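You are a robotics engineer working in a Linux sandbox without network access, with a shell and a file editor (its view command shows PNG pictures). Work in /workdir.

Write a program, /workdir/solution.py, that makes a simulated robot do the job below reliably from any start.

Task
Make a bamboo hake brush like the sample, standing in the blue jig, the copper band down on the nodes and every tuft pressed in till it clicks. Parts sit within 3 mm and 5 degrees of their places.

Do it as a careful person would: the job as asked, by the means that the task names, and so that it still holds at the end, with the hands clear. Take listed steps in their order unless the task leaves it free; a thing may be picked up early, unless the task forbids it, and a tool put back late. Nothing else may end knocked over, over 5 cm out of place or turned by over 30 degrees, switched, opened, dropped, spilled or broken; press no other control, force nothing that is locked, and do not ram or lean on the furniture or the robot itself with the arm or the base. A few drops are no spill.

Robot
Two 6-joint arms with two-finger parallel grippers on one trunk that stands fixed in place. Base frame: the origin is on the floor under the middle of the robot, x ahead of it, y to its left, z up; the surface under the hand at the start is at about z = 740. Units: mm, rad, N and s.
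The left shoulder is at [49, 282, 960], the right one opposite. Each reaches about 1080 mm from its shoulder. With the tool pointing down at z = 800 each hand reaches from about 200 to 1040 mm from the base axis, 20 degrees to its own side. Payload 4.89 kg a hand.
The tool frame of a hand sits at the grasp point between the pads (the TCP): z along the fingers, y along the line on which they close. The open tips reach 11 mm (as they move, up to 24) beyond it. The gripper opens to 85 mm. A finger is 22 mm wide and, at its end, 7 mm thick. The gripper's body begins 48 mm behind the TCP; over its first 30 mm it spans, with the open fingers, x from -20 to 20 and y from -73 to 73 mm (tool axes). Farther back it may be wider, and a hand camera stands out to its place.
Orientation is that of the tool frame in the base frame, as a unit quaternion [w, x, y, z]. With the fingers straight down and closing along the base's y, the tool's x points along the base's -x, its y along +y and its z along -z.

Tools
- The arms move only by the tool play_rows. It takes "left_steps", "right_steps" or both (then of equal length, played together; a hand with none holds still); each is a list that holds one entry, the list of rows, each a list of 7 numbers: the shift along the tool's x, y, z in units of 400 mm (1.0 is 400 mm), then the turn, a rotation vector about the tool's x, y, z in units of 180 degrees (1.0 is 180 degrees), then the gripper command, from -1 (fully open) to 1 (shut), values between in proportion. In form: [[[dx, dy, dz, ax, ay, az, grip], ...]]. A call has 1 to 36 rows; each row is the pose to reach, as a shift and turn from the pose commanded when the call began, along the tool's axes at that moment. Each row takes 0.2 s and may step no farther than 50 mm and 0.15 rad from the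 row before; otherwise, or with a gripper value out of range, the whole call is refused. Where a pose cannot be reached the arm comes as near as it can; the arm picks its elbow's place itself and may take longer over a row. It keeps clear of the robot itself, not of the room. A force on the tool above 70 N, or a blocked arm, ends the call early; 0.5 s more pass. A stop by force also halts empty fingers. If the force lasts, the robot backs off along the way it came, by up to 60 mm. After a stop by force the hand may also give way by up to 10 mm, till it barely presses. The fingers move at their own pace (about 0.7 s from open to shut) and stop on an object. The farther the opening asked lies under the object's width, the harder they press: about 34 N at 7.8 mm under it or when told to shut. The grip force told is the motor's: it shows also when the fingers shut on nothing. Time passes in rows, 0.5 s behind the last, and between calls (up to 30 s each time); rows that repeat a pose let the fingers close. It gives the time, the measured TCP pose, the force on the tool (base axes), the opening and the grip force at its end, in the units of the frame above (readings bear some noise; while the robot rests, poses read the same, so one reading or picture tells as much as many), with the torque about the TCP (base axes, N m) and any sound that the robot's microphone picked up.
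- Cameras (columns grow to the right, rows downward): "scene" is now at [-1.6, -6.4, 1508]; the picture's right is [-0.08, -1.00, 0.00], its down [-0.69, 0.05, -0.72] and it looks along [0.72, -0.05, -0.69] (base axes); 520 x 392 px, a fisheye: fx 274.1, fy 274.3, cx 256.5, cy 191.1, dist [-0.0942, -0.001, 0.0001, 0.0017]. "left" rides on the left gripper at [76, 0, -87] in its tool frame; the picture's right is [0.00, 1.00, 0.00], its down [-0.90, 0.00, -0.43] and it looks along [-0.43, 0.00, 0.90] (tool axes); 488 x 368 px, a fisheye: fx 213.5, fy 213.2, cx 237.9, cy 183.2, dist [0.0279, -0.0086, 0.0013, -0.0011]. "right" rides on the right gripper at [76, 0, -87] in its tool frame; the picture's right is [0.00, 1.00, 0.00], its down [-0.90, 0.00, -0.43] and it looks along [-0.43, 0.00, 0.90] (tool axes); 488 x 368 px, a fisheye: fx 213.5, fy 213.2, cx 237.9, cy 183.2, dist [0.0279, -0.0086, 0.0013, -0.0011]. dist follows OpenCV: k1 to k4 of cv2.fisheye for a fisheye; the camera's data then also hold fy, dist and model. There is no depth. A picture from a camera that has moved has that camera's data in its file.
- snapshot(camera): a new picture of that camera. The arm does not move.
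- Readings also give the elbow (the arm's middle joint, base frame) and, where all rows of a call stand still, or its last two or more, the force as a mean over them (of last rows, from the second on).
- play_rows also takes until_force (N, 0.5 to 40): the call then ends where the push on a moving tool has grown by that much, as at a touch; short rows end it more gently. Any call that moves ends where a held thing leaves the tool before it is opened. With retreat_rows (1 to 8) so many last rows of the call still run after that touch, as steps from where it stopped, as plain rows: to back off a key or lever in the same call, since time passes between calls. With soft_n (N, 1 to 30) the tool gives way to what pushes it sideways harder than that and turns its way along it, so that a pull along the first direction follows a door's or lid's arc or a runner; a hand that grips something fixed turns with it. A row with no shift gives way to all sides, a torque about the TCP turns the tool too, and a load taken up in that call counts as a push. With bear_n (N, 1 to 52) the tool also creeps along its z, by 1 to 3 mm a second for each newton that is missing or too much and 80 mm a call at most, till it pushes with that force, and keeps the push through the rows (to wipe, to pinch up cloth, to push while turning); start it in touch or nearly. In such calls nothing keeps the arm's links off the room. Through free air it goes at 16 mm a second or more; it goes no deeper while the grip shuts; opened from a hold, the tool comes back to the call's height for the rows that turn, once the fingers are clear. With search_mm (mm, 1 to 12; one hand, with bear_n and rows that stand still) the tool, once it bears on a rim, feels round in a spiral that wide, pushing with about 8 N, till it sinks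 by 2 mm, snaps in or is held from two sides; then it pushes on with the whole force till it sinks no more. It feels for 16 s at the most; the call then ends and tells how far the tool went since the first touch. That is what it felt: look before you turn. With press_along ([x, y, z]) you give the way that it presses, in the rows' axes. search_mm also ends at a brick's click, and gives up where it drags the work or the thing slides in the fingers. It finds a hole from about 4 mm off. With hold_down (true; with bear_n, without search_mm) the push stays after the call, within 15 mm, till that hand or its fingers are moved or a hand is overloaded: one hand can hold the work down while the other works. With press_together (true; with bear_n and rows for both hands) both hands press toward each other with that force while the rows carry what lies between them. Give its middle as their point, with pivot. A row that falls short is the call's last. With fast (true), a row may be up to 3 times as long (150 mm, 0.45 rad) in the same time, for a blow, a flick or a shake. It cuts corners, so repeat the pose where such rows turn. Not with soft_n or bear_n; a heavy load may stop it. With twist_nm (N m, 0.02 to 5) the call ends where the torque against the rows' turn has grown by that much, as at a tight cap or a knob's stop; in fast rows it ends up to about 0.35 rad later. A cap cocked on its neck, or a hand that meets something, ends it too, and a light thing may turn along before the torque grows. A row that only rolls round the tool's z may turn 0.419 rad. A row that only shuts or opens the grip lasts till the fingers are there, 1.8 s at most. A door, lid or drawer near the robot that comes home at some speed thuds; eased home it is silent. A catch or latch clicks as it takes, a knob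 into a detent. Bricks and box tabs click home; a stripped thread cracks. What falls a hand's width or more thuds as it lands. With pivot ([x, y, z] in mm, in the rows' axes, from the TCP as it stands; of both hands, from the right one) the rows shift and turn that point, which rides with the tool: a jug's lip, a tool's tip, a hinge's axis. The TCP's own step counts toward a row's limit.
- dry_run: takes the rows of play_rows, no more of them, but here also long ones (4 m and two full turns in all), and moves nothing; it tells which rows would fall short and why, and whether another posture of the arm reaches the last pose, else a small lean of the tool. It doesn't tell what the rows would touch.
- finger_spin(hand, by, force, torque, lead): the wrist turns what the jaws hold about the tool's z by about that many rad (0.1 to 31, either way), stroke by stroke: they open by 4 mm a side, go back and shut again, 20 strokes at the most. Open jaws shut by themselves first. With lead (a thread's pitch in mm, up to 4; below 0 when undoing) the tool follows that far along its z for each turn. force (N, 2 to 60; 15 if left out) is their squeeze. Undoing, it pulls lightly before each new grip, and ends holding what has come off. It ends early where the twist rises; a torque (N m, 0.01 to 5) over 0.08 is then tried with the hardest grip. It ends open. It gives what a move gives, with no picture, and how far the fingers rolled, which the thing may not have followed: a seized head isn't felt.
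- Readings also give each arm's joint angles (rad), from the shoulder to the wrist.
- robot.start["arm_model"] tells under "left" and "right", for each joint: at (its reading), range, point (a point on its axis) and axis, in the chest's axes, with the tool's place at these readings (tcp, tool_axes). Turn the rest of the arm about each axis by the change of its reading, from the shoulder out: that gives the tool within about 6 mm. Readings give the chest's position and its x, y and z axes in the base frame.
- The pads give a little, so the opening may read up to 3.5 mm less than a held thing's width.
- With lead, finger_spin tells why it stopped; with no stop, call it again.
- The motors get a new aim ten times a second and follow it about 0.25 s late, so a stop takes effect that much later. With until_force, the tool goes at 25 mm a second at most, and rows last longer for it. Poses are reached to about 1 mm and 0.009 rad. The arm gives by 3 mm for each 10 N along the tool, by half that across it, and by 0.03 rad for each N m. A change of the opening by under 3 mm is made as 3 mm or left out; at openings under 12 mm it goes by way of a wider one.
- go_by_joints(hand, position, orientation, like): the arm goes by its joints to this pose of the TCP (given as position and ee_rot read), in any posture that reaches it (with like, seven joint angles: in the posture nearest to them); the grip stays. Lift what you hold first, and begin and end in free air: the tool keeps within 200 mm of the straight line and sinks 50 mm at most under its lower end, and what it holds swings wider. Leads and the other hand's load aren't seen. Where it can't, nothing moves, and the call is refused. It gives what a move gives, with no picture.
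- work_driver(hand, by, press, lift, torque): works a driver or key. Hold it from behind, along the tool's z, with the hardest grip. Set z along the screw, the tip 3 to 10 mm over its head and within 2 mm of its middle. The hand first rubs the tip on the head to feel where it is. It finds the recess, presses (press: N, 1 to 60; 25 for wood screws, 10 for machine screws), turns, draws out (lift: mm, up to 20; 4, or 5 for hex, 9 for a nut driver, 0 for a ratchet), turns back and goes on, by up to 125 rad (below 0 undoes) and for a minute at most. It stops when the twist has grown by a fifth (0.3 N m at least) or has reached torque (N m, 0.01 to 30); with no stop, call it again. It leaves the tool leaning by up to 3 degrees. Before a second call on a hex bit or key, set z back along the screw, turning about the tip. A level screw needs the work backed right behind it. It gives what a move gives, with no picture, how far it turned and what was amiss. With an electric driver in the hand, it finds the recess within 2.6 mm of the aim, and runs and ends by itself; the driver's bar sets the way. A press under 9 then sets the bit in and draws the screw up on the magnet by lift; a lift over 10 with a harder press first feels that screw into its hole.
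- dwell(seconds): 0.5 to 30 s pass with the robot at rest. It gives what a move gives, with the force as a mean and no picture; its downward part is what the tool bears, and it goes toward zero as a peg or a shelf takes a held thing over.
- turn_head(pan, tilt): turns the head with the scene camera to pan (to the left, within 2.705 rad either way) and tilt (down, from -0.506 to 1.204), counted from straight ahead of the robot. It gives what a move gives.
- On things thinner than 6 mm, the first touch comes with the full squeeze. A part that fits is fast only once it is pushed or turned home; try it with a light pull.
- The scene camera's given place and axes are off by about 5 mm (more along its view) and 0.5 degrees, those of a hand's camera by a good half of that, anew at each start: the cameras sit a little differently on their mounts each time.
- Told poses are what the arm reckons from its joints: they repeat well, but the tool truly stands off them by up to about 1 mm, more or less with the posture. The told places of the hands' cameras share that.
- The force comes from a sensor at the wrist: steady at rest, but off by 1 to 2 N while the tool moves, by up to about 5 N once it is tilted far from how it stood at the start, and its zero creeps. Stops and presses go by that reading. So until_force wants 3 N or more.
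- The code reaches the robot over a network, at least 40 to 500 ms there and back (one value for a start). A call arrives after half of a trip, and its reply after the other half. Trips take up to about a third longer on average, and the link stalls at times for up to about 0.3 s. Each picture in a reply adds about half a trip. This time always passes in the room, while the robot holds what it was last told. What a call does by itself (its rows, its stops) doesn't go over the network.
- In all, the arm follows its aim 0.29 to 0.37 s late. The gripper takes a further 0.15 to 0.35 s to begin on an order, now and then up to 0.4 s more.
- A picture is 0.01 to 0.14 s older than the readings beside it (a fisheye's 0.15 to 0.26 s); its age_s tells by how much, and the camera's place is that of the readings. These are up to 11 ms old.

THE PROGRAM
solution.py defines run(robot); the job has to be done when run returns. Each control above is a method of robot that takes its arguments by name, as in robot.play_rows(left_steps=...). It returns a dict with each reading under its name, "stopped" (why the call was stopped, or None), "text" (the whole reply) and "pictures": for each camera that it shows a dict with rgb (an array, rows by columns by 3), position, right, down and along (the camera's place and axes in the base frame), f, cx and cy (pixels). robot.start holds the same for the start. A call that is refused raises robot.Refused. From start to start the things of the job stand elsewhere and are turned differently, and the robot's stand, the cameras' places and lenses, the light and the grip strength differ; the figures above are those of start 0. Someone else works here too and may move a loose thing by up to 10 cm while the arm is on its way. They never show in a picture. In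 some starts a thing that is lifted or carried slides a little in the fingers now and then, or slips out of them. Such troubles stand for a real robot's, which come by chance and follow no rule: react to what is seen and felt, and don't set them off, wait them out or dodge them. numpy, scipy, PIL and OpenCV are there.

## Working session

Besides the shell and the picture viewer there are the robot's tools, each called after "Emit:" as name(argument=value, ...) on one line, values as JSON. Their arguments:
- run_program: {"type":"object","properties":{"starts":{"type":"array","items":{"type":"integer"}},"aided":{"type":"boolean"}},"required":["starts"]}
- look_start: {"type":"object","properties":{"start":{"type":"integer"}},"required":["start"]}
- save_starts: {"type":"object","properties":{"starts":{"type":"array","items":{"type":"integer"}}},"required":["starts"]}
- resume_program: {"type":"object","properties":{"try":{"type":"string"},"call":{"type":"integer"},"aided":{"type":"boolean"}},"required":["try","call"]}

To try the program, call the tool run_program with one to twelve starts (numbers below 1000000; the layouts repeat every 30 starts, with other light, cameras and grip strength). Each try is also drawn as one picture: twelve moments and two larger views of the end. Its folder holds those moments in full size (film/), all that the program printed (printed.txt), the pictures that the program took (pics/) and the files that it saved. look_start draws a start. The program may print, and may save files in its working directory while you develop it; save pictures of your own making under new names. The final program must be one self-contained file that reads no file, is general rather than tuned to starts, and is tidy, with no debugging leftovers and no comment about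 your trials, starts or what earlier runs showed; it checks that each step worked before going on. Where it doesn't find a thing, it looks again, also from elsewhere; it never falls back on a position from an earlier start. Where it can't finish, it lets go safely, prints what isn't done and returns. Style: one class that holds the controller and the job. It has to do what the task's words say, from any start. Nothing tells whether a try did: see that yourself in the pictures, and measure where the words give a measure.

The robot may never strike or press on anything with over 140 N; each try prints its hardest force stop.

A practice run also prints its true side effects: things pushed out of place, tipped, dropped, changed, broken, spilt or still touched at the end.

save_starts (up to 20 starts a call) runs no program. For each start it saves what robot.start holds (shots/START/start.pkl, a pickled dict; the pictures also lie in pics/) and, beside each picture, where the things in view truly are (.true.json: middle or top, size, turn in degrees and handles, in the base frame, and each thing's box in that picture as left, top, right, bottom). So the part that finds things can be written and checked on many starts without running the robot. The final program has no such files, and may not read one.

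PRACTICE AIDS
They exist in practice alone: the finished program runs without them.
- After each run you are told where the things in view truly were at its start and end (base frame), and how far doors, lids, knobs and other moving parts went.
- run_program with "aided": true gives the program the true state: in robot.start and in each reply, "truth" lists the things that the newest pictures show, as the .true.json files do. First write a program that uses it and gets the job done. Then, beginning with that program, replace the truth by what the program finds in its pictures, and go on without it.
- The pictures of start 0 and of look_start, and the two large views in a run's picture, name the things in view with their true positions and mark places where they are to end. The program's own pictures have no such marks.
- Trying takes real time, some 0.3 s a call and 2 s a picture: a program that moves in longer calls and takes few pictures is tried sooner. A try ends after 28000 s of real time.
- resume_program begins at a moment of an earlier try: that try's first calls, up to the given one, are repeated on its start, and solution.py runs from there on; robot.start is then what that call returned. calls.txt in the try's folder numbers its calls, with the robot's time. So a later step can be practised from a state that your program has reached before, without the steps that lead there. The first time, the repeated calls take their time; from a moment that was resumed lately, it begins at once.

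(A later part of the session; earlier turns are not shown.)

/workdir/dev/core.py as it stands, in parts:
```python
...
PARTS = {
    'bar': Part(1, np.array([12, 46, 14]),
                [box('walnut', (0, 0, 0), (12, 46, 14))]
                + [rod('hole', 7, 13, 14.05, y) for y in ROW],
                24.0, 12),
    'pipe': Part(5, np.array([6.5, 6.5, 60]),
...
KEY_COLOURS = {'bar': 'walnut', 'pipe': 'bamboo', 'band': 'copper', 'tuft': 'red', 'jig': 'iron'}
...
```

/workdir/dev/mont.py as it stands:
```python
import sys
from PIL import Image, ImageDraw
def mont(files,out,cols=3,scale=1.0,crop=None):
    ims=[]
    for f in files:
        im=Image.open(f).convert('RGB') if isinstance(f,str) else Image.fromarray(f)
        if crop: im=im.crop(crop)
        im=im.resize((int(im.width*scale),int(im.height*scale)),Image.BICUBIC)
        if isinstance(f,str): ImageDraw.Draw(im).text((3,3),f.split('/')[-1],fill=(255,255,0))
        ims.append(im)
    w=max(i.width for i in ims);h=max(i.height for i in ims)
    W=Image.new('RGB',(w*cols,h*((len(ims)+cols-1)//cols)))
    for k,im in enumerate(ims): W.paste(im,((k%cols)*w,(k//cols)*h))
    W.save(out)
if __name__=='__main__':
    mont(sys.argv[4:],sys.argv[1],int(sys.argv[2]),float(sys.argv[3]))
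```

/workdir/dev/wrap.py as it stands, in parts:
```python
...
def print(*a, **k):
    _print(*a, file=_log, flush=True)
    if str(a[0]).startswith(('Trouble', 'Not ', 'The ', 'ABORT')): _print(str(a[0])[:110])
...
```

```bash
cd /workdir; export OMP_NUM_THREADS=1 OPENBLAS_NUM_THREADS=1; cat > dev/t45.py <<'E'
from off import *
from scipy.ndimage import maximum_filter1d
OPT=np.array(list(product(range(-5,24),np.arange(-16,16.1,1.0)))); NO=norm(OPT,axis=1); FIRM=(abs(OPT[:,0])<=1)&(abs(OPT[:,1])<=0); ZERO=NO.argmin()
R=pickle.load(open('dev/t44.pkl','rb'))
def scores(r,behind=False,edge=0,holemin=-1,lookalike=False,g0=.06,neg=0,win=3,pen=.04):
    kind=r['kind']; key=KEY_COLOURS[kind]; solids=PARTS[kind].solids; chance,light=r['chance'][key],r['light']; n=len(light)
    col=2*chance-(1.5 if kind=='tuft' else 1)
    if lookalike: col=np.maximum(col,-1+ (r['chance']['walnut']+r['chance']['red']+r['chance']['hand']*0)) if kind!='tuft' else col
    if behind: col=np.where(r['behind']==key,np.minimum(col,0),col)
    signs={key:col,'hole':np.clip(2*(np.average(light,weights=chance**4+1e-9)-light)-.5,holemin,1)}
    ev=np.array([signs.get(s.face,0*light) for s in solids]+[0*light])
    idx=r['idx']; sc=ev[idx,np.arange(n)].sum(1)/2-pen*NO-neg*np.maximum(-OPT[:,0],0)
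    if edge:
        lg=np.log(r['rgb']+8); g=norm(np.gradient(lg,axis=0),axis=1)*2/np.sqrt(3); g=maximum_filter1d(g,win)
        e=np.minimum(g/g0,1)*2-1; t=idx[:,1:]!=idx[:,:-1]
        sc=sc+edge*(t*e[1:]).sum(1)
    return sc
def bench(label,th=(3,6),show=0,**k):
    out={}; bad=[]
    for r in R:
        sc=scores(r,**k); b=sc.argmax(); gain=sc[b]-sc[FIRM].max(); flag=gain>th[0 if r['down'] else 1]
        if not flag: b=ZERO
        e=r['err'][b]; wrong=abs(e[0])>2 or abs(e[2])>3; gross=abs(e[0])>5 or abs(e[2])>6
        o=out.setdefault(r['kind'],np.zeros(7,int))
        if r['slid']: o[3:]+=[1,wrong,gross,(not flag) and wrong]
        else: o[:3]+=[1,flag,gross]
        if (flag and not r['slid']) or (r['slid'] and gross): bad.append('   %s %s %d slid=%d dz %.1f sw %.1f -> %s gain %.1f err %s'%(r['kind'],r['run'],r['id'],r['slid'],r['dz'],r['sw'],OPT[b],gain,e))
    print('%-40s'%label,' | '.join('%s firm %d fa %d gross %d; slid %d wrong %d gross %d miss %d'%(k[:2],*v) for k,v in sorted(out.items())))
    if show: print('\n'.join(bad))
if __name__=='__main__':
    bench('now',show=1)
    bench('behind',behind=True)
    bench('behind hole0',behind=True,holemin=0)
    bench('behind hole-.3',behind=True,holemin=-.3)
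    bench('behind look',behind=True,lookalike=True)
    for e in (.5,1,2,3):
        for g0 in (.04,.08,.15): bench('behind edge %s g0 %s'%(e,g0),behind=True,edge=e,g0=g0)
E
time python3 dev/t45.py
```

```text
now                                      ba firm 40 fa 1 gross 0; slid 10 wrong 2 gross 0 miss 0 | ba firm 51 fa 3 gross 0; slid 16 wrong 0 gross 0 miss 0 | pi firm 235 fa 8 gross 5; slid 33 wrong 15 gross 2 miss 1 | tu firm 237 fa 0 gross 0; slid 36 wrong 11 gross 1 miss 2
   band 13:15 35 slid=0 dz 0.0 sw 0.0 -> [3. 0.] gain 3.1 err [0.   0.01 3.  ]
   pipe 14:17 35 slid=1 dz 14.0 sw 6.5 -> [-5. 11.] gain 21.9 err [  5.85  -0.16 -20.47]
   tuft 14:23 52 slid=1 dz 17.2 sw -10.2 -> [11. -8.] gain 10.3 err [ 4.67  0.05 -6.09]
   pipe 14:28 35 slid=1 dz 15.0 sw -10.3 -> [  8. -10.] gain 21.8 err [ 2.85  0.07 -7.58]
   bar 16:136 16 slid=0 dz 0.0 sw 0.0 -> [-1.  1.] gain 4.5 err [ 0.45  0.   -1.  ]
   pipe 17:14 36 slid=0 dz 0.0 sw 0.0 -> [ 4. -4.] gain 12.2 err [-6.19 -0.    0.23]
   bar 17:3 21 slid=0 dz 0.0 sw 0.0 -> [0. 1.] gain 4.1 err [ 0.44 -0.   -0.01]
   bar 18:15 23 slid=0 dz 0.0 sw 0.0 -> [6. 1.] gain 9.3 err [-2.35  0.01  4.6 ]
   pipe 18:15 51 slid=0 dz 0.0 sw -0.0 -> [6. 6.] gain 9.8 err [ 0.36 -0.01 -0.37]
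   pipe 18:5 31 slid=0 dz 0.0 sw 0.0 -> [ 8. 16.] gain 23.0 err [27.56  0.03  4.25]
   pipe 18:5 37 slid=0 dz 0.0 sw 0.0 -> [ 8. 16.] gain 3.9 err [27.58  0.    4.06]
   pipe 18:9 43 slid=0 dz 0.0 sw -0.0 -> [ 13. -16.] gain 7.4 err [-3.71  0.05 21.35]
   pipe 18:9 53 slid=0 dz 0.0 sw -0.0 -> [ 16. -11.] gain 10.5 err [ 0.73 -0.02 23.35]
   pipe 18:9 58 slid=0 dz 0.0 sw 0.0 -> [5. 1.] gain 9.2 err [-3.69  0.01  3.28]
   pipe 18:9 61 slid=0 dz 0.0 sw 0.0 -> [-5.  1.] gain 4.0 err [ 1.75  0.01 -5.01]
behind                                   ba firm 40 fa 1 gross 0; slid 10 wrong 2 gross 0 miss 0 | ba firm 51 fa 3 gross 0; slid 16 wrong 0 gross 0 miss 0 | pi firm 235 fa 6 gross 4; slid 33 wrong 13 gross 1 miss 1 | tu firm 237 fa 0 gross 0; slid 36 wrong 11 gross 1 miss 2
behind hole0                             ba firm 40 fa 1 gross 0; slid 10 wrong 2 gross 0 miss 0 | ba firm 51 fa 0 gross 0; slid 16 wrong 0 gross 0 miss 0 | pi firm 235 fa 7 gross 5; slid 33 wrong 13 gross 1 miss 1 | tu firm 237 fa 0 gross 0; slid 36 wrong 11 gross 1 miss 2
behind hole-.3                           ba firm 40 fa 1 gross 0; slid 10 wrong 2 gross 0 miss 0 | ba firm 51 fa 0 gross 0; slid 16 wrong 0 gross 0 miss 0 | pi firm 235 fa 7 gross 4; slid 33 wrong 13 gross 1 miss 1 | tu firm 237 fa 0 gross 0; slid 36 wrong 11 gross 1 miss 2
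behind look                              ba firm 40 fa 0 gross 0; slid 10 wrong 2 gross 0 miss 0 | ba firm 51 fa 3 gross 0; slid 16 wrong 0 gross 0 miss 0 | pi firm 235 fa 6 gross 4; slid 33 wrong 13 gross 2 miss 2 | tu firm 237 fa 0 gross 0; slid 36 wrong 11 gross 1 miss 2
behind edge 0.5 g0 0.04                  ba firm 40 fa 1 gross 0; slid 10 wrong 1 gross 0 miss 0 | ba firm 51 fa 3 gross 0; slid 16 wrong 0 gross 0 miss 0 | pi firm 235 fa 5 gross 3; slid 33 wrong 13 gross 0 miss 1 | tu firm 237 fa 2 gross 1; slid 36 wrong 9 gross 0 miss 1
behind edge 0.5 g0 0.08                  ba firm 40 fa 1 gross 0; slid 10 wrong 1 gross 0 miss 0 | ba firm 51 fa 3 gross 0; slid 16 wrong 0 gross 0 miss 0 | pi firm 235 fa 5 gross 3; slid 33 wrong 11 gross 0 miss 1 | tu firm 237 fa 2 gross 1; slid 36 wrong 9 gross 0 miss 1
behind edge 0.5 g0 0.15                  ba firm 40 fa 0 gross 0; slid 10 wrong 1 gross 0 miss 0 | ba firm 51 fa 3 gross 0; slid 16 wrong 0 gross 0 miss 0 | pi firm 235 fa 5 gross 3; slid 33 wrong 11 gross 0 miss 1 | tu firm 237 fa 4 gross 2; slid 36 wrong 10 gross 0 miss 1
behind edge 1 g0 0.04                    ba firm 40 fa 1 gross 0; slid 10 wrong 1 gross 0 miss 0 | ba firm 51 fa 4 gross 1; slid 16 wrong 0 gross 0 miss 0 | pi firm 235 fa 4 gross 2; slid 33 wrong 13 gross 1 miss 1 | tu firm 237 fa 4 gross 1; slid 36 wrong 10 gross 1 miss 0
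behind edge 1 g0 0.08                    ba firm 40 fa 1 gross 0; slid 10 wrong 1 gross 0 miss 0 | ba firm 51 fa 4 gross 0; slid 16 wrong 0 gross 0 miss 0 | pi firm 235 fa 4 gross 2; slid 33 wrong 11 gross 0 miss 1 | tu firm 237 fa 7 gross 2; slid 36 wrong 10 gross 0 miss 0
behind edge 1 g0 0.15                    ba firm 40 fa 1 gross 0; slid 10 wrong 1 gross 0 miss 0 | ba firm 51 fa 4 gross 0; slid 16 wrong 0 gross 0 miss 0 | pi firm 235 fa 4 gross 2; slid 33 wrong 10 gross 0 miss 1 | tu firm 237 fa 12 gross 4; slid 36 wrong 9 gross 0 miss 0
behind edge 2 g0 0.04                    ba firm 40 fa 1 gross 0; slid 10 wrong 1 gross 0 miss 0 | ba firm 51 fa 4 gross 1; slid 16 wrong 0 gross 0 miss 0 | pi firm 235 fa 6 gross 1; slid 33 wrong 13 gross 1 miss 1 | tu firm 237 fa 12 gross 1; slid 36 wrong 11 gross 1 miss 0
behind edge 2 g0 0.08                    ba firm 40 fa 1 gross 0; slid 10 wrong 1 gross 0 miss 0 | ba firm 51 fa 4 gross 0; slid 16 wrong 0 gross 0 miss 0 | pi firm 235 fa 5 gross 2; slid 33 wrong 11 gross 0 miss 1 | tu firm 237 fa 24 gross 4; slid 36 wrong 12 gross 1 miss 0
behind edge 2 g0 0.15                    ba firm 40 fa 2 gross 0; slid 10 wrong 1 gross 0 miss 0 | ba firm 51 fa 4 gross 0; slid 16 wrong 0 gross 0 miss 0 | pi firm 235 fa 5 gross 2; slid 33 wrong 7 gross 0 miss 1 | tu firm 237 fa 52 gross 6; slid 36 wrong 11 gross 0 miss 0
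behind edge 3 g0 0.04                    ba firm 40 fa 1 gross 0; slid 10 wrong 1 gross 0 miss 0 | ba firm 51 fa 4 gross 1; slid 16 wrong 0 gross 0 miss 0 | pi firm 235 fa 6 gross 0; slid 33 wrong 14 gross 2 miss 1 | tu firm 237 fa 23 gross 2; slid 36 wrong 11 gross 1 miss 0
behind edge 3 g0 0.08                    ba firm 40 fa 2 gross 0; slid 10 wrong 1 gross 0 miss 0 | ba firm 51 fa 4 gross 0; slid 16 wrong 0 gross 0 miss 0 | pi firm 235 fa 5 gross 0; slid 33 wrong 10 gross 0 miss 1 | tu firm 237 fa 53 gross 3; slid 36 wrong 15 gross 1 miss 0
behind edge 3 g0 0.15                    ba firm 40 fa 3 gross 0; slid 10 wrong 1 gross 0 miss 0 | ba firm 51 fa 4 gross 0; slid 16 wrong 1 gross 0 miss 0 | pi firm 235 fa 9 gross 2; slid 33 wrong 7 gross 0 miss 1 | tu firm 237 fa 93 gross 7; slid 36 wrong 11 gross 1 miss 0
real	0m29.696s
user	0m27.079s
sys	0m0.298s
```

```bash
cd /workdir; export OMP_NUM_THREADS=1 OPENBLAS_NUM_THREADS=1; python3 - <<'E'
import re
s=open('dev/t45.py').read()
s=s.replace("e=np.minimum(g/g0,1)*2-1; t=idx[:,1:]!=idx[:,:-1]","e=np.minimum(g/g0,1)*2-2+reward; grp=np.array([0,1,2,2,2,2,-1]) if kind=='tuft' else np.array([0,0,0,0,-1]) if kind=='band' else np.r_[np.arange(len(solids)),-1]; idx=grp[idx]; t=idx[:,1:]!=idx[:,:-1]")
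s=s.replace("pen=.04)","pen=.04,reward=0)")
s=s[:s.index("if __name__")]
s=s.replace("""' | '.join('%s firm %d fa %d gross %d; slid %d wrong %d gross %d miss %d'%(k[:2],*v) for k,v in sorted(out.items()))""","""' | '.join('%s fa %d gross %d; wrong %d gross %d miss %d'%(k,*v[[1,2,4,5,6]]) for k,v in sorted(out.items()))""").replace("%-40s","%-34s")
open('dev/t45.py','w').write(s)
E
cat > dev/t46.py <<'E'
from t45 import *
for rw in (0,.5,1):
  for e in (1,2,3):
    for g0 in (.04,.08):
        bench('rw %s edge %s g0 %s'%(rw,e,g0),behind=True,edge=e,g0=g0,reward=rw,holemin=-.3)
bench('x',behind=True,edge=2,g0=.08,reward=.5,holemin=-.3,show=1)
E
time python3 dev/t46.py
```

```text
rw 0 edge 1 g0 0.04                band fa 1 gross 0; wrong 1 gross 0 miss 0 | bar fa 1 gross 1; wrong 0 gross 0 miss 0 | pipe fa 4 gross 1; wrong 13 gross 1 miss 1 | tuft fa 3 gross 2; wrong 10 gross 0 miss 1
rw 0 edge 1 g0 0.08                band fa 1 gross 0; wrong 1 gross 0 miss 0 | bar fa 1 gross 0; wrong 0 gross 0 miss 0 | pipe fa 4 gross 2; wrong 11 gross 0 miss 1 | tuft fa 4 gross 2; wrong 13 gross 1 miss 1
rw 0 edge 2 g0 0.04                band fa 1 gross 0; wrong 1 gross 0 miss 0 | bar fa 1 gross 1; wrong 0 gross 0 miss 0 | pipe fa 6 gross 1; wrong 13 gross 1 miss 1 | tuft fa 6 gross 2; wrong 9 gross 0 miss 0
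rw 0 edge 2 g0 0.08                band fa 1 gross 0; wrong 1 gross 0 miss 0 | bar fa 1 gross 0; wrong 0 gross 0 miss 0 | pipe fa 5 gross 1; wrong 11 gross 0 miss 1 | tuft fa 9 gross 3; wrong 13 gross 2 miss 0
rw 0 edge 3 g0 0.04                band fa 1 gross 0; wrong 1 gross 0 miss 0 | bar fa 1 gross 1; wrong 0 gross 0 miss 0 | pipe fa 6 gross 0; wrong 14 gross 2 miss 1 | tuft fa 9 gross 2; wrong 9 gross 0 miss 0
rw 0 edge 3 g0 0.08                band fa 2 gross 0; wrong 1 gross 0 miss 0 | bar fa 2 gross 0; wrong 0 gross 0 miss 0 | pipe fa 5 gross 0; wrong 10 gross 0 miss 1 | tuft fa 20 gross 3; wrong 13 gross 2 miss 0
rw 0.5 edge 1 g0 0.04              band fa 1 gross 0; wrong 1 gross 0 miss 0 | bar fa 1 gross 1; wrong 0 gross 0 miss 0 | pipe fa 4 gross 1; wrong 13 gross 1 miss 1 | tuft fa 3 gross 1; wrong 11 gross 0 miss 1
rw 0.5 edge 1 g0 0.08              band fa 1 gross 0; wrong 1 gross 0 miss 0 | bar fa 1 gross 0; wrong 0 gross 0 miss 0 | pipe fa 4 gross 2; wrong 11 gross 0 miss 1 | tuft fa 4 gross 1; wrong 14 gross 1 miss 1
rw 0.5 edge 2 g0 0.04              band fa 1 gross 0; wrong 1 gross 0 miss 0 | bar fa 1 gross 1; wrong 0 gross 0 miss 0 | pipe fa 6 gross 1; wrong 13 gross 1 miss 1 | tuft fa 6 gross 1; wrong 10 gross 0 miss 0
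rw 0.5 edge 2 g0 0.08              band fa 1 gross 0; wrong 1 gross 0 miss 0 | bar fa 1 gross 0; wrong 0 gross 0 miss 0 | pipe fa 5 gross 1; wrong 11 gross 0 miss 1 | tuft fa 7 gross 2; wrong 14 gross 2 miss 0
rw 0.5 edge 3 g0 0.04              band fa 1 gross 0; wrong 1 gross 0 miss 0 | bar fa 1 gross 1; wrong 0 gross 0 miss 0 | pipe fa 6 gross 0; wrong 14 gross 2 miss 1 | tuft fa 8 gross 1; wrong 10 gross 0 miss 0
rw 0.5 edge 3 g0 0.08              band fa 2 gross 0; wrong 1 gross 0 miss 0 | bar fa 1 gross 0; wrong 0 gross 0 miss 0 | pipe fa 5 gross 0; wrong 10 gross 0 miss 1 | tuft fa 19 gross 3; wrong 14 gross 2 miss 0
rw 1 edge 1 g0 0.04                band fa 1 gross 0; wrong 1 gross 0 miss 0 | bar fa 1 gross 1; wrong 0 gross 0 miss 0 | pipe fa 4 gross 1; wrong 13 gross 1 miss 1 | tuft fa 3 gross 1; wrong 11 gross 0 miss 1
rw 1 edge 1 g0 0.08                band fa 1 gross 0; wrong 1 gross 0 miss 0 | bar fa 1 gross 0; wrong 0 gross 0 miss 0 | pipe fa 4 gross 2; wrong 11 gross 0 miss 1 | tuft fa 4 gross 1; wrong 14 gross 1 miss 1
rw 1 edge 2 g0 0.04                band fa 1 gross 0; wrong 1 gross 0 miss 0 | bar fa 1 gross 1; wrong 0 gross 0 miss 0 | pipe fa 6 gross 1; wrong 13 gross 1 miss 1 | tuft fa 6 gross 1; wrong 10 gross 0 miss 0
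rw 1 edge 2 g0 0.08                band fa 1 gross 0; wrong 1 gross 0 miss 0 | bar fa 1 gross 0; wrong 0 gross 0 miss 0 | pipe fa 5 gross 1; wrong 11 gross 0 miss 1 | tuft fa 7 gross 2; wrong 14 gross 2 miss 0
rw 1 edge 3 g0 0.04                band fa 1 gross 0; wrong 1 gross 0 miss 0 | bar fa 1 gross 1; wrong 0 gross 0 miss 0 | pipe fa 6 gross 0; wrong 14 gross 2 miss 1 | tuft fa 8 gross 2; wrong 10 gross 0 miss 0
rw 1 edge 3 g0 0.08                band fa 2 gross 0; wrong 1 gross 0 miss 0 | bar fa 1 gross 0; wrong 0 gross 0 miss 0 | pipe fa 5 gross 0; wrong 10 gross 0 miss 1 | tuft fa 19 gross 3; wrong 14 gross 2 miss 0
x                                  band fa 1 gross 0; wrong 1 gross 0 miss 0 | bar fa 1 gross 0; wrong 0 gross 0 miss 0 | pipe fa 5 gross 1; wrong 11 gross 0 miss 1 | tuft fa 7 gross 2; wrong 14 gross 2 miss 0
   band 13:15 35 slid=0 dz 0.0 sw 0.0 -> [3. 0.] gain 3.5 err [0.   0.01 3.  ]
   tuft 13:6 18 slid=0 dz 0.0 sw -0.0 -> [  4. -11.] gain 6.7 err [-1.97  0.    6.8 ]
   tuft 14:22 61 slid=1 dz 7.2 sw 7.7 -> [12.  0.] gain 24.0 err [-5.02 -0.01  5.  ]
   tuft 14:23 52 slid=1 dz 17.2 sw -10.2 -> [10. -7.] gain 18.3 err [ 5.27  0.05 -7.01]
   tuft 16:120 19 slid=0 dz 0.0 sw 0.0 -> [6. 0.] gain 9.5 err [-5.2  -0.    2.99]
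   tuft 16:133 40 slid=0 dz 0.0 sw 0.0 -> [ 1. -4.] gain 3.0 err [-2.43 -0.    0.91]
   pipe 17:14 36 slid=0 dz 0.0 sw 0.0 -> [-1. -2.] gain 11.5 err [-1.    0.   -1.98]
   tuft 17:6 85 slid=0 dz 0.0 sw 0.0 -> [ 2. 10.] gain 10.0 err [ 4.22 -0.01  3.97]
   bar 18:15 20 slid=0 dz 0.0 sw -0.0 -> [ 6. -1.] gain 8.2 err [-4.43 -0.01  4.42]
   pipe 18:15 51 slid=0 dz 0.0 sw -0.0 -> [6. 6.] gain 3.9 err [ 0.36 -0.01 -0.37]
   pipe 18:23 37 slid=0 dz 0.0 sw 0.0 -> [-1. -2.] gain 4.2 err [-0.02  0.    0.87]
   tuft 18:24 75 slid=0 dz 0.0 sw 0.0 -> [3. 0.] gain 4.2 err [ 0.   -0.01  3.  ]
   tuft 18:24 84 slid=0 dz 0.0 sw 0.0 -> [6. 2.] gain 10.4 err [-4.38  0.01  3.78]
   tuft 18:25 19 slid=0 dz 0.0 sw -0.0 -> [5. 3.] gain 6.7 err [-3.08 -0.01  3.69]
   pipe 18:5 31 slid=0 dz 0.0 sw 0.0 -> [3. 4.] gain 4.0 err [6.97 0.01 2.79]
   pipe 18:9 58 slid=0 dz 0.0 sw 0.0 -> [5. 1.] gain 17.1 err [-3.69  0.01  3.28]
real	1m17.022s
user	0m51.903s
sys	0m22.787s
```

```bash
cd /workdir; export OMP_NUM_THREADS=1 OPENBLAS_NUM_THREADS=1; cat > dev/t46.py <<'E'
from t45 import *
def bench(label,th=(3,6),show=0,mode=0,**k):
    out={}; bad=[]
    for r in R:
        s0=scores(r,**dict(k,edge=0)); T=th[0 if r['down'] else 1]; flag=s0.max()-s0[FIRM].max()>T; gain=0
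        if flag:
            sc=scores(r,**k); b=sc.argmax(); gain=sc[b]-sc[FIRM].max(); flag=gain>T
            if mode: flag=flag and s0[b]-s0[FIRM].max()>T
        if not flag: b=ZERO
        e=r['err'][b]; wrong=abs(e[0])>2 or abs(e[2])>3; gross=abs(e[0])>5 or abs(e[2])>6
        o=out.setdefault(r['kind'],np.zeros(7,int))
        if r['slid']: o[3:]+=[1,wrong,gross,(not flag) and wrong]
        else: o[:3]+=[1,flag,gross]
        if (flag and not r['slid']) or (r['slid'] and gross): bad.append('   %s %s %d slid=%d dz %.1f sw %.1f -> %s gain %.1f err %s'%(r['kind'],r['run'],r['id'],r['slid'],r['dz'],r['sw'],OPT[b],gain,e))
    print('%-34s'%label,' | '.join('%s fa %d gross %d; wrong %d gross %d miss %d'%(k,*v[[1,2,4,5,6]]) for k,v in sorted(out.items())))
    if show: print('\n'.join(bad))
for mode in (0,1):
  for e in (1,2,3,5):
    for g0 in (.08,.15):
        bench('mode %s edge %s g0 %s'%(mode,e,g0),mode=mode,behind=True,edge=e,g0=g0,reward=0,holemin=-.3)
bench('x',behind=True,edge=3,g0=.08,holemin=-.3,show=1,mode=1)
bench('no behind',behind=False,edge=3,g0=.08,holemin=-.3,show=1,mode=1)
E
time python3 dev/t46.py
```

```text
mode 0 edge 1 g0 0.08              band fa 1 gross 0; wrong 1 gross 0 miss 0 | bar fa 0 gross 0; wrong 0 gross 0 miss 0 | pipe fa 4 gross 2; wrong 11 gross 0 miss 1 | tuft fa 0 gross 0; wrong 14 gross 1 miss 2
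mode 0 edge 1 g0 0.15              band fa 1 gross 0; wrong 1 gross 0 miss 0 | bar fa 0 gross 0; wrong 0 gross 0 miss 0 | pipe fa 4 gross 2; wrong 10 gross 0 miss 1 | tuft fa 0 gross 0; wrong 14 gross 1 miss 2
mode 0 edge 2 g0 0.08              band fa 1 gross 0; wrong 1 gross 0 miss 0 | bar fa 0 gross 0; wrong 0 gross 0 miss 0 | pipe fa 4 gross 1; wrong 11 gross 0 miss 1 | tuft fa 0 gross 0; wrong 15 gross 2 miss 2
mode 0 edge 2 g0 0.15              band fa 1 gross 0; wrong 1 gross 0 miss 0 | bar fa 0 gross 0; wrong 1 gross 0 miss 0 | pipe fa 4 gross 1; wrong 7 gross 0 miss 1 | tuft fa 0 gross 0; wrong 15 gross 1 miss 2
mode 0 edge 3 g0 0.08              band fa 1 gross 0; wrong 1 gross 0 miss 0 | bar fa 0 gross 0; wrong 0 gross 0 miss 0 | pipe fa 2 gross 0; wrong 10 gross 0 miss 1 | tuft fa 0 gross 0; wrong 15 gross 2 miss 2
mode 0 edge 3 g0 0.15              band fa 1 gross 0; wrong 1 gross 0 miss 0 | bar fa 0 gross 0; wrong 1 gross 0 miss 0 | pipe fa 5 gross 1; wrong 7 gross 0 miss 1 | tuft fa 0 gross 0; wrong 14 gross 1 miss 2
mode 0 edge 5 g0 0.08              band fa 1 gross 0; wrong 1 gross 0 miss 0 | bar fa 0 gross 0; wrong 0 gross 0 miss 0 | pipe fa 3 gross 0; wrong 10 gross 1 miss 1 | tuft fa 0 gross 0; wrong 15 gross 2 miss 2
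mode 0 edge 5 g0 0.15              band fa 1 gross 0; wrong 1 gross 0 miss 0 | bar fa 0 gross 0; wrong 1 gross 0 miss 0 | pipe fa 4 gross 0; wrong 7 gross 0 miss 1 | tuft fa 0 gross 0; wrong 15 gross 2 miss 2
mode 1 edge 1 g0 0.08              band fa 1 gross 0; wrong 1 gross 0 miss 0 | bar fa 0 gross 0; wrong 0 gross 0 miss 0 | pipe fa 4 gross 2; wrong 11 gross 0 miss 1 | tuft fa 0 gross 0; wrong 14 gross 1 miss 2
mode 1 edge 1 g0 0.15              band fa 0 gross 0; wrong 1 gross 0 miss 0 | bar fa 0 gross 0; wrong 0 gross 0 miss 0 | pipe fa 4 gross 2; wrong 10 gross 0 miss 1 | tuft fa 0 gross 0; wrong 14 gross 1 miss 2
mode 1 edge 2 g0 0.08              band fa 1 gross 0; wrong 1 gross 0 miss 0 | bar fa 0 gross 0; wrong 0 gross 0 miss 0 | pipe fa 4 gross 1; wrong 11 gross 0 miss 1 | tuft fa 0 gross 0; wrong 15 gross 2 miss 2
mode 1 edge 2 g0 0.15              band fa 0 gross 0; wrong 1 gross 0 miss 0 | bar fa 0 gross 0; wrong 1 gross 0 miss 0 | pipe fa 3 gross 1; wrong 7 gross 0 miss 1 | tuft fa 0 gross 0; wrong 16 gross 1 miss 3
mode 1 edge 3 g0 0.08              band fa 1 gross 0; wrong 1 gross 0 miss 0 | bar fa 0 gross 0; wrong 0 gross 0 miss 0 | pipe fa 2 gross 0; wrong 10 gross 0 miss 1 | tuft fa 0 gross 0; wrong 15 gross 2 miss 2
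mode 1 edge 3 g0 0.15              band fa 0 gross 0; wrong 1 gross 0 miss 0 | bar fa 0 gross 0; wrong 1 gross 0 miss 0 | pipe fa 3 gross 1; wrong 7 gross 0 miss 1 | tuft fa 0 gross 0; wrong 15 gross 1 miss 3
mode 1 edge 5 g0 0.08              band fa 1 gross 0; wrong 1 gross 0 miss 0 | bar fa 0 gross 0; wrong 0 gross 0 miss 0 | pipe fa 2 gross 0; wrong 10 gross 1 miss 1 | tuft fa 0 gross 0; wrong 15 gross 2 miss 2
mode 1 edge 5 g0 0.15              band fa 0 gross 0; wrong 1 gross 0 miss 0 | bar fa 0 gross 0; wrong 1 gross 0 miss 0 | pipe fa 1 gross 0; wrong 7 gross 0 miss 1 | tuft fa 0 gross 0; wrong 16 gross 2 miss 3
x                                  band fa 1 gross 0; wrong 1 gross 0 miss 0 | bar fa 0 gross 0; wrong 0 gross 0 miss 0 | pipe fa 2 gross 0; wrong 10 gross 0 miss 1 | tuft fa 0 gross 0; wrong 15 gross 2 miss 2
   band 13:15 35 slid=0 dz 0.0 sw 0.0 -> [3. 0.] gain 3.7 err [0.   0.01 3.  ]
   tuft 14:22 61 slid=1 dz 7.2 sw 7.7 -> [12.  0.] gain 29.7 err [-5.02 -0.01  5.  ]
   tuft 14:23 52 slid=1 dz 17.2 sw -10.2 -> [10. -7.] gain 20.8 err [ 5.27  0.05 -7.01]
   pipe 17:14 36 slid=0 dz 0.0 sw 0.0 -> [-1. -2.] gain 14.1 err [-1.    0.   -1.98]
   pipe 18:9 58 slid=0 dz 0.0 sw 0.0 -> [5. 1.] gain 22.6 err [-3.69  0.01  3.28]
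no behind                          band fa 1 gross 0; wrong 1 gross 0 miss 0 | bar fa 0 gross 0; wrong 0 gross 0 miss 0 | pipe fa 3 gross 1; wrong 12 gross 1 miss 1 | tuft fa 0 gross 0; wrong 15 gross 2 miss 2
   band 13:15 35 slid=0 dz 0.0 sw 0.0 -> [3. 0.] gain 3.7 err [0.   0.01 3.  ]
   tuft 14:22 61 slid=1 dz 7.2 sw 7.7 -> [12.  0.] gain 29.7 err [-5.02 -0.01  5.  ]
   tuft 14:23 52 slid=1 dz 17.2 sw -10.2 -> [10. -7.] gain 20.8 err [ 5.27  0.05 -7.01]
   pipe 14:28 35 slid=1 dz 15.0 sw -10.3 -> [  9. -11.] gain 22.0 err [ 1.14  0.07 -6.9 ]
   pipe 17:14 36 slid=0 dz 0.0 sw 0.0 -> [-1. -2.] gain 14.1 err [-1.    0.   -1.98]
   pipe 18:5 31 slid=0 dz 0.0 sw 0.0 -> [ 6. 16.] gain 10.3 err [27.56  0.03  2.25]
   pipe 18:9 58 slid=0 dz 0.0 sw 0.0 -> [5. 1.] gain 22.6 err [-3.69  0.01  3.28]
real	0m33.324s
user	0m30.444s
sys	0m1.428s
```

```bash
cd /workdir; export OMP_NUM_THREADS=1 OPENBLAS_NUM_THREADS=1; python3 - <<'E'
s=open('dev/t46.py').read()
s=s.replace("b=sc.argmax(); gain","b=s0.argmax() if mode==2 else sc.argmax(); gain")
s=s[:s.index("for mode in")]+'''
for e in (2,3,5):
    for g0 in (.04,.08,.15):
        bench('mode 2 edge %s g0 %s'%(e,g0),mode=2,behind=True,edge=e,g0=g0,reward=0,holemin=-.3)
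bench('x',behind=True,edge=3,g0=.08,holemin=-.3,show=1,mode=2)
bench('hole -1',behind=True,edge=3,g0=.08,holemin=-1,show=1,mode=2)
bench('hole 0',behind=True,edge=3,g0=.08,holemin=0,show=1,mode=2)
'''
open('dev/t46.py','w').write(s)
E
time python3 dev/t46.py
```

```text
mode 2 edge 2 g0 0.04              band fa 1 gross 0; wrong 2 gross 0 miss 0 | bar fa 0 gross 0; wrong 0 gross 0 miss 0 | pipe fa 4 gross 2; wrong 13 gross 1 miss 1 | tuft fa 0 gross 0; wrong 11 gross 1 miss 2
mode 2 edge 2 g0 0.08              band fa 1 gross 0; wrong 2 gross 0 miss 0 | bar fa 0 gross 0; wrong 0 gross 0 miss 0 | pipe fa 4 gross 2; wrong 13 gross 1 miss 1 | tuft fa 0 gross 0; wrong 11 gross 1 miss 2
mode 2 edge 2 g0 0.15              band fa 0 gross 0; wrong 2 gross 0 miss 0 | bar fa 0 gross 0; wrong 0 gross 0 miss 0 | pipe fa 4 gross 2; wrong 13 gross 1 miss 1 | tuft fa 0 gross 0; wrong 11 gross 1 miss 2
mode 2 edge 3 g0 0.04              band fa 1 gross 0; wrong 2 gross 0 miss 0 | bar fa 0 gross 0; wrong 0 gross 0 miss 0 | pipe fa 2 gross 1; wrong 13 gross 1 miss 1 | tuft fa 0 gross 0; wrong 11 gross 1 miss 2
mode 2 edge 3 g0 0.08              band fa 1 gross 0; wrong 2 gross 0 miss 0 | bar fa 0 gross 0; wrong 0 gross 0 miss 0 | pipe fa 2 gross 1; wrong 13 gross 1 miss 1 | tuft fa 0 gross 0; wrong 11 gross 1 miss 2
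mode 2 edge 3 g0 0.15              band fa 0 gross 0; wrong 2 gross 0 miss 0 | bar fa 0 gross 0; wrong 0 gross 0 miss 0 | pipe fa 3 gross 1; wrong 13 gross 1 miss 1 | tuft fa 0 gross 0; wrong 11 gross 1 miss 2
mode 2 edge 5 g0 0.04              band fa 1 gross 0; wrong 2 gross 0 miss 0 | bar fa 0 gross 0; wrong 0 gross 0 miss 0 | pipe fa 2 gross 1; wrong 13 gross 1 miss 1 | tuft fa 0 gross 0; wrong 11 gross 1 miss 2
mode 2 edge 5 g0 0.08              band fa 1 gross 0; wrong 2 gross 0 miss 0 | bar fa 0 gross 0; wrong 0 gross 0 miss 0 | pipe fa 2 gross 1; wrong 13 gross 1 miss 1 | tuft fa 0 gross 0; wrong 11 gross 1 miss 2
mode 2 edge 5 g0 0.15              band fa 0 gross 0; wrong 2 gross 0 miss 0 | bar fa 0 gross 0; wrong 0 gross 0 miss 0 | pipe fa 2 gross 1; wrong 13 gross 1 miss 1 | tuft fa 0 gross 0; wrong 11 gross 1 miss 2
x                                  band fa 1 gross 0; wrong 2 gross 0 miss 0 | bar fa 0 gross 0; wrong 0 gross 0 miss 0 | pipe fa 2 gross 1; wrong 13 gross 1 miss 1 | tuft fa 0 gross 0; wrong 11 gross 1 miss 2
   band 13:15 35 slid=0 dz 0.0 sw 0.0 -> [3. 0.] gain 3.7 err [0.   0.01 3.  ]
   pipe 14:22 29 slid=1 dz 11.9 sw 7.3 -> [19.  8.] gain 33.8 err [-0.27  0.11  6.62]
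   tuft 14:23 52 slid=1 dz 17.2 sw -10.2 -> [11. -8.] gain 17.3 err [ 4.67  0.05 -6.09]
   pipe 17:14 36 slid=0 dz 0.0 sw 0.0 -> [ 4. -4.] gain 12.2 err [-6.19 -0.    0.23]
   pipe 18:9 58 slid=0 dz 0.0 sw 0.0 -> [5. 1.] gain 22.6 err [-3.69  0.01  3.28]
hole -1                            band fa 1 gross 0; wrong 2 gross 0 miss 0 | bar fa 2 gross 0; wrong 0 gross 0 miss 0 | pipe fa 2 gross 1; wrong 13 gross 1 miss 1 | tuft fa 0 gross 0; wrong 11 gross 1 miss 2
   band 13:15 35 slid=0 dz 0.0 sw 0.0 -> [3. 0.] gain 3.7 err [0.   0.01 3.  ]
   pipe 14:22 29 slid=1 dz 11.9 sw 7.3 -> [19.  8.] gain 33.8 err [-0.27  0.11  6.62]
   tuft 14:23 52 slid=1 dz 17.2 sw -10.2 -> [11. -8.] gain 17.3 err [ 4.67  0.05 -6.09]
   bar 16:136 16 slid=0 dz 0.0 sw 0.0 -> [-1.  1.] gain 4.5 err [ 0.45  0.   -1.  ]
   pipe 17:14 36 slid=0 dz 0.0 sw 0.0 -> [ 4. -4.] gain 16.6 err [-6.19 -0.    0.23]
   bar 17:3 21 slid=0 dz 0.0 sw 0.0 -> [0. 1.] gain 4.1 err [ 0.44 -0.   -0.01]
   pipe 18:9 58 slid=0 dz 0.0 sw 0.0 -> [5. 1.] gain 26.6 err [-3.69  0.01  3.28]
hole 0                             band fa 1 gross 0; wrong 2 gross 0 miss 0 | bar fa 0 gross 0; wrong 0 gross 0 miss 0 | pipe fa 1 gross 1; wrong 13 gross 1 miss 1 | tuft fa 0 gross 0; wrong 11 gross 1 miss 2
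   band 13:15 35 slid=0 dz 0.0 sw 0.0 -> [3. 0.] gain 3.7 err [0.   0.01 3.  ]
   pipe 14:22 29 slid=1 dz 11.9 sw 7.3 -> [19.  8.] gain 33.8 err [-0.27  0.11  6.62]
   tuft 14:23 52 slid=1 dz 17.2 sw -10.2 -> [11. -8.] gain 17.3 err [ 4.67  0.05 -6.09]
   pipe 17:14 36 slid=0 dz 0.0 sw 0.0 -> [ 4. -4.] gain 10.9 err [-6.19 -0.    0.23]
real	0m21.040s
user	0m19.701s
sys	0m0.758s
```

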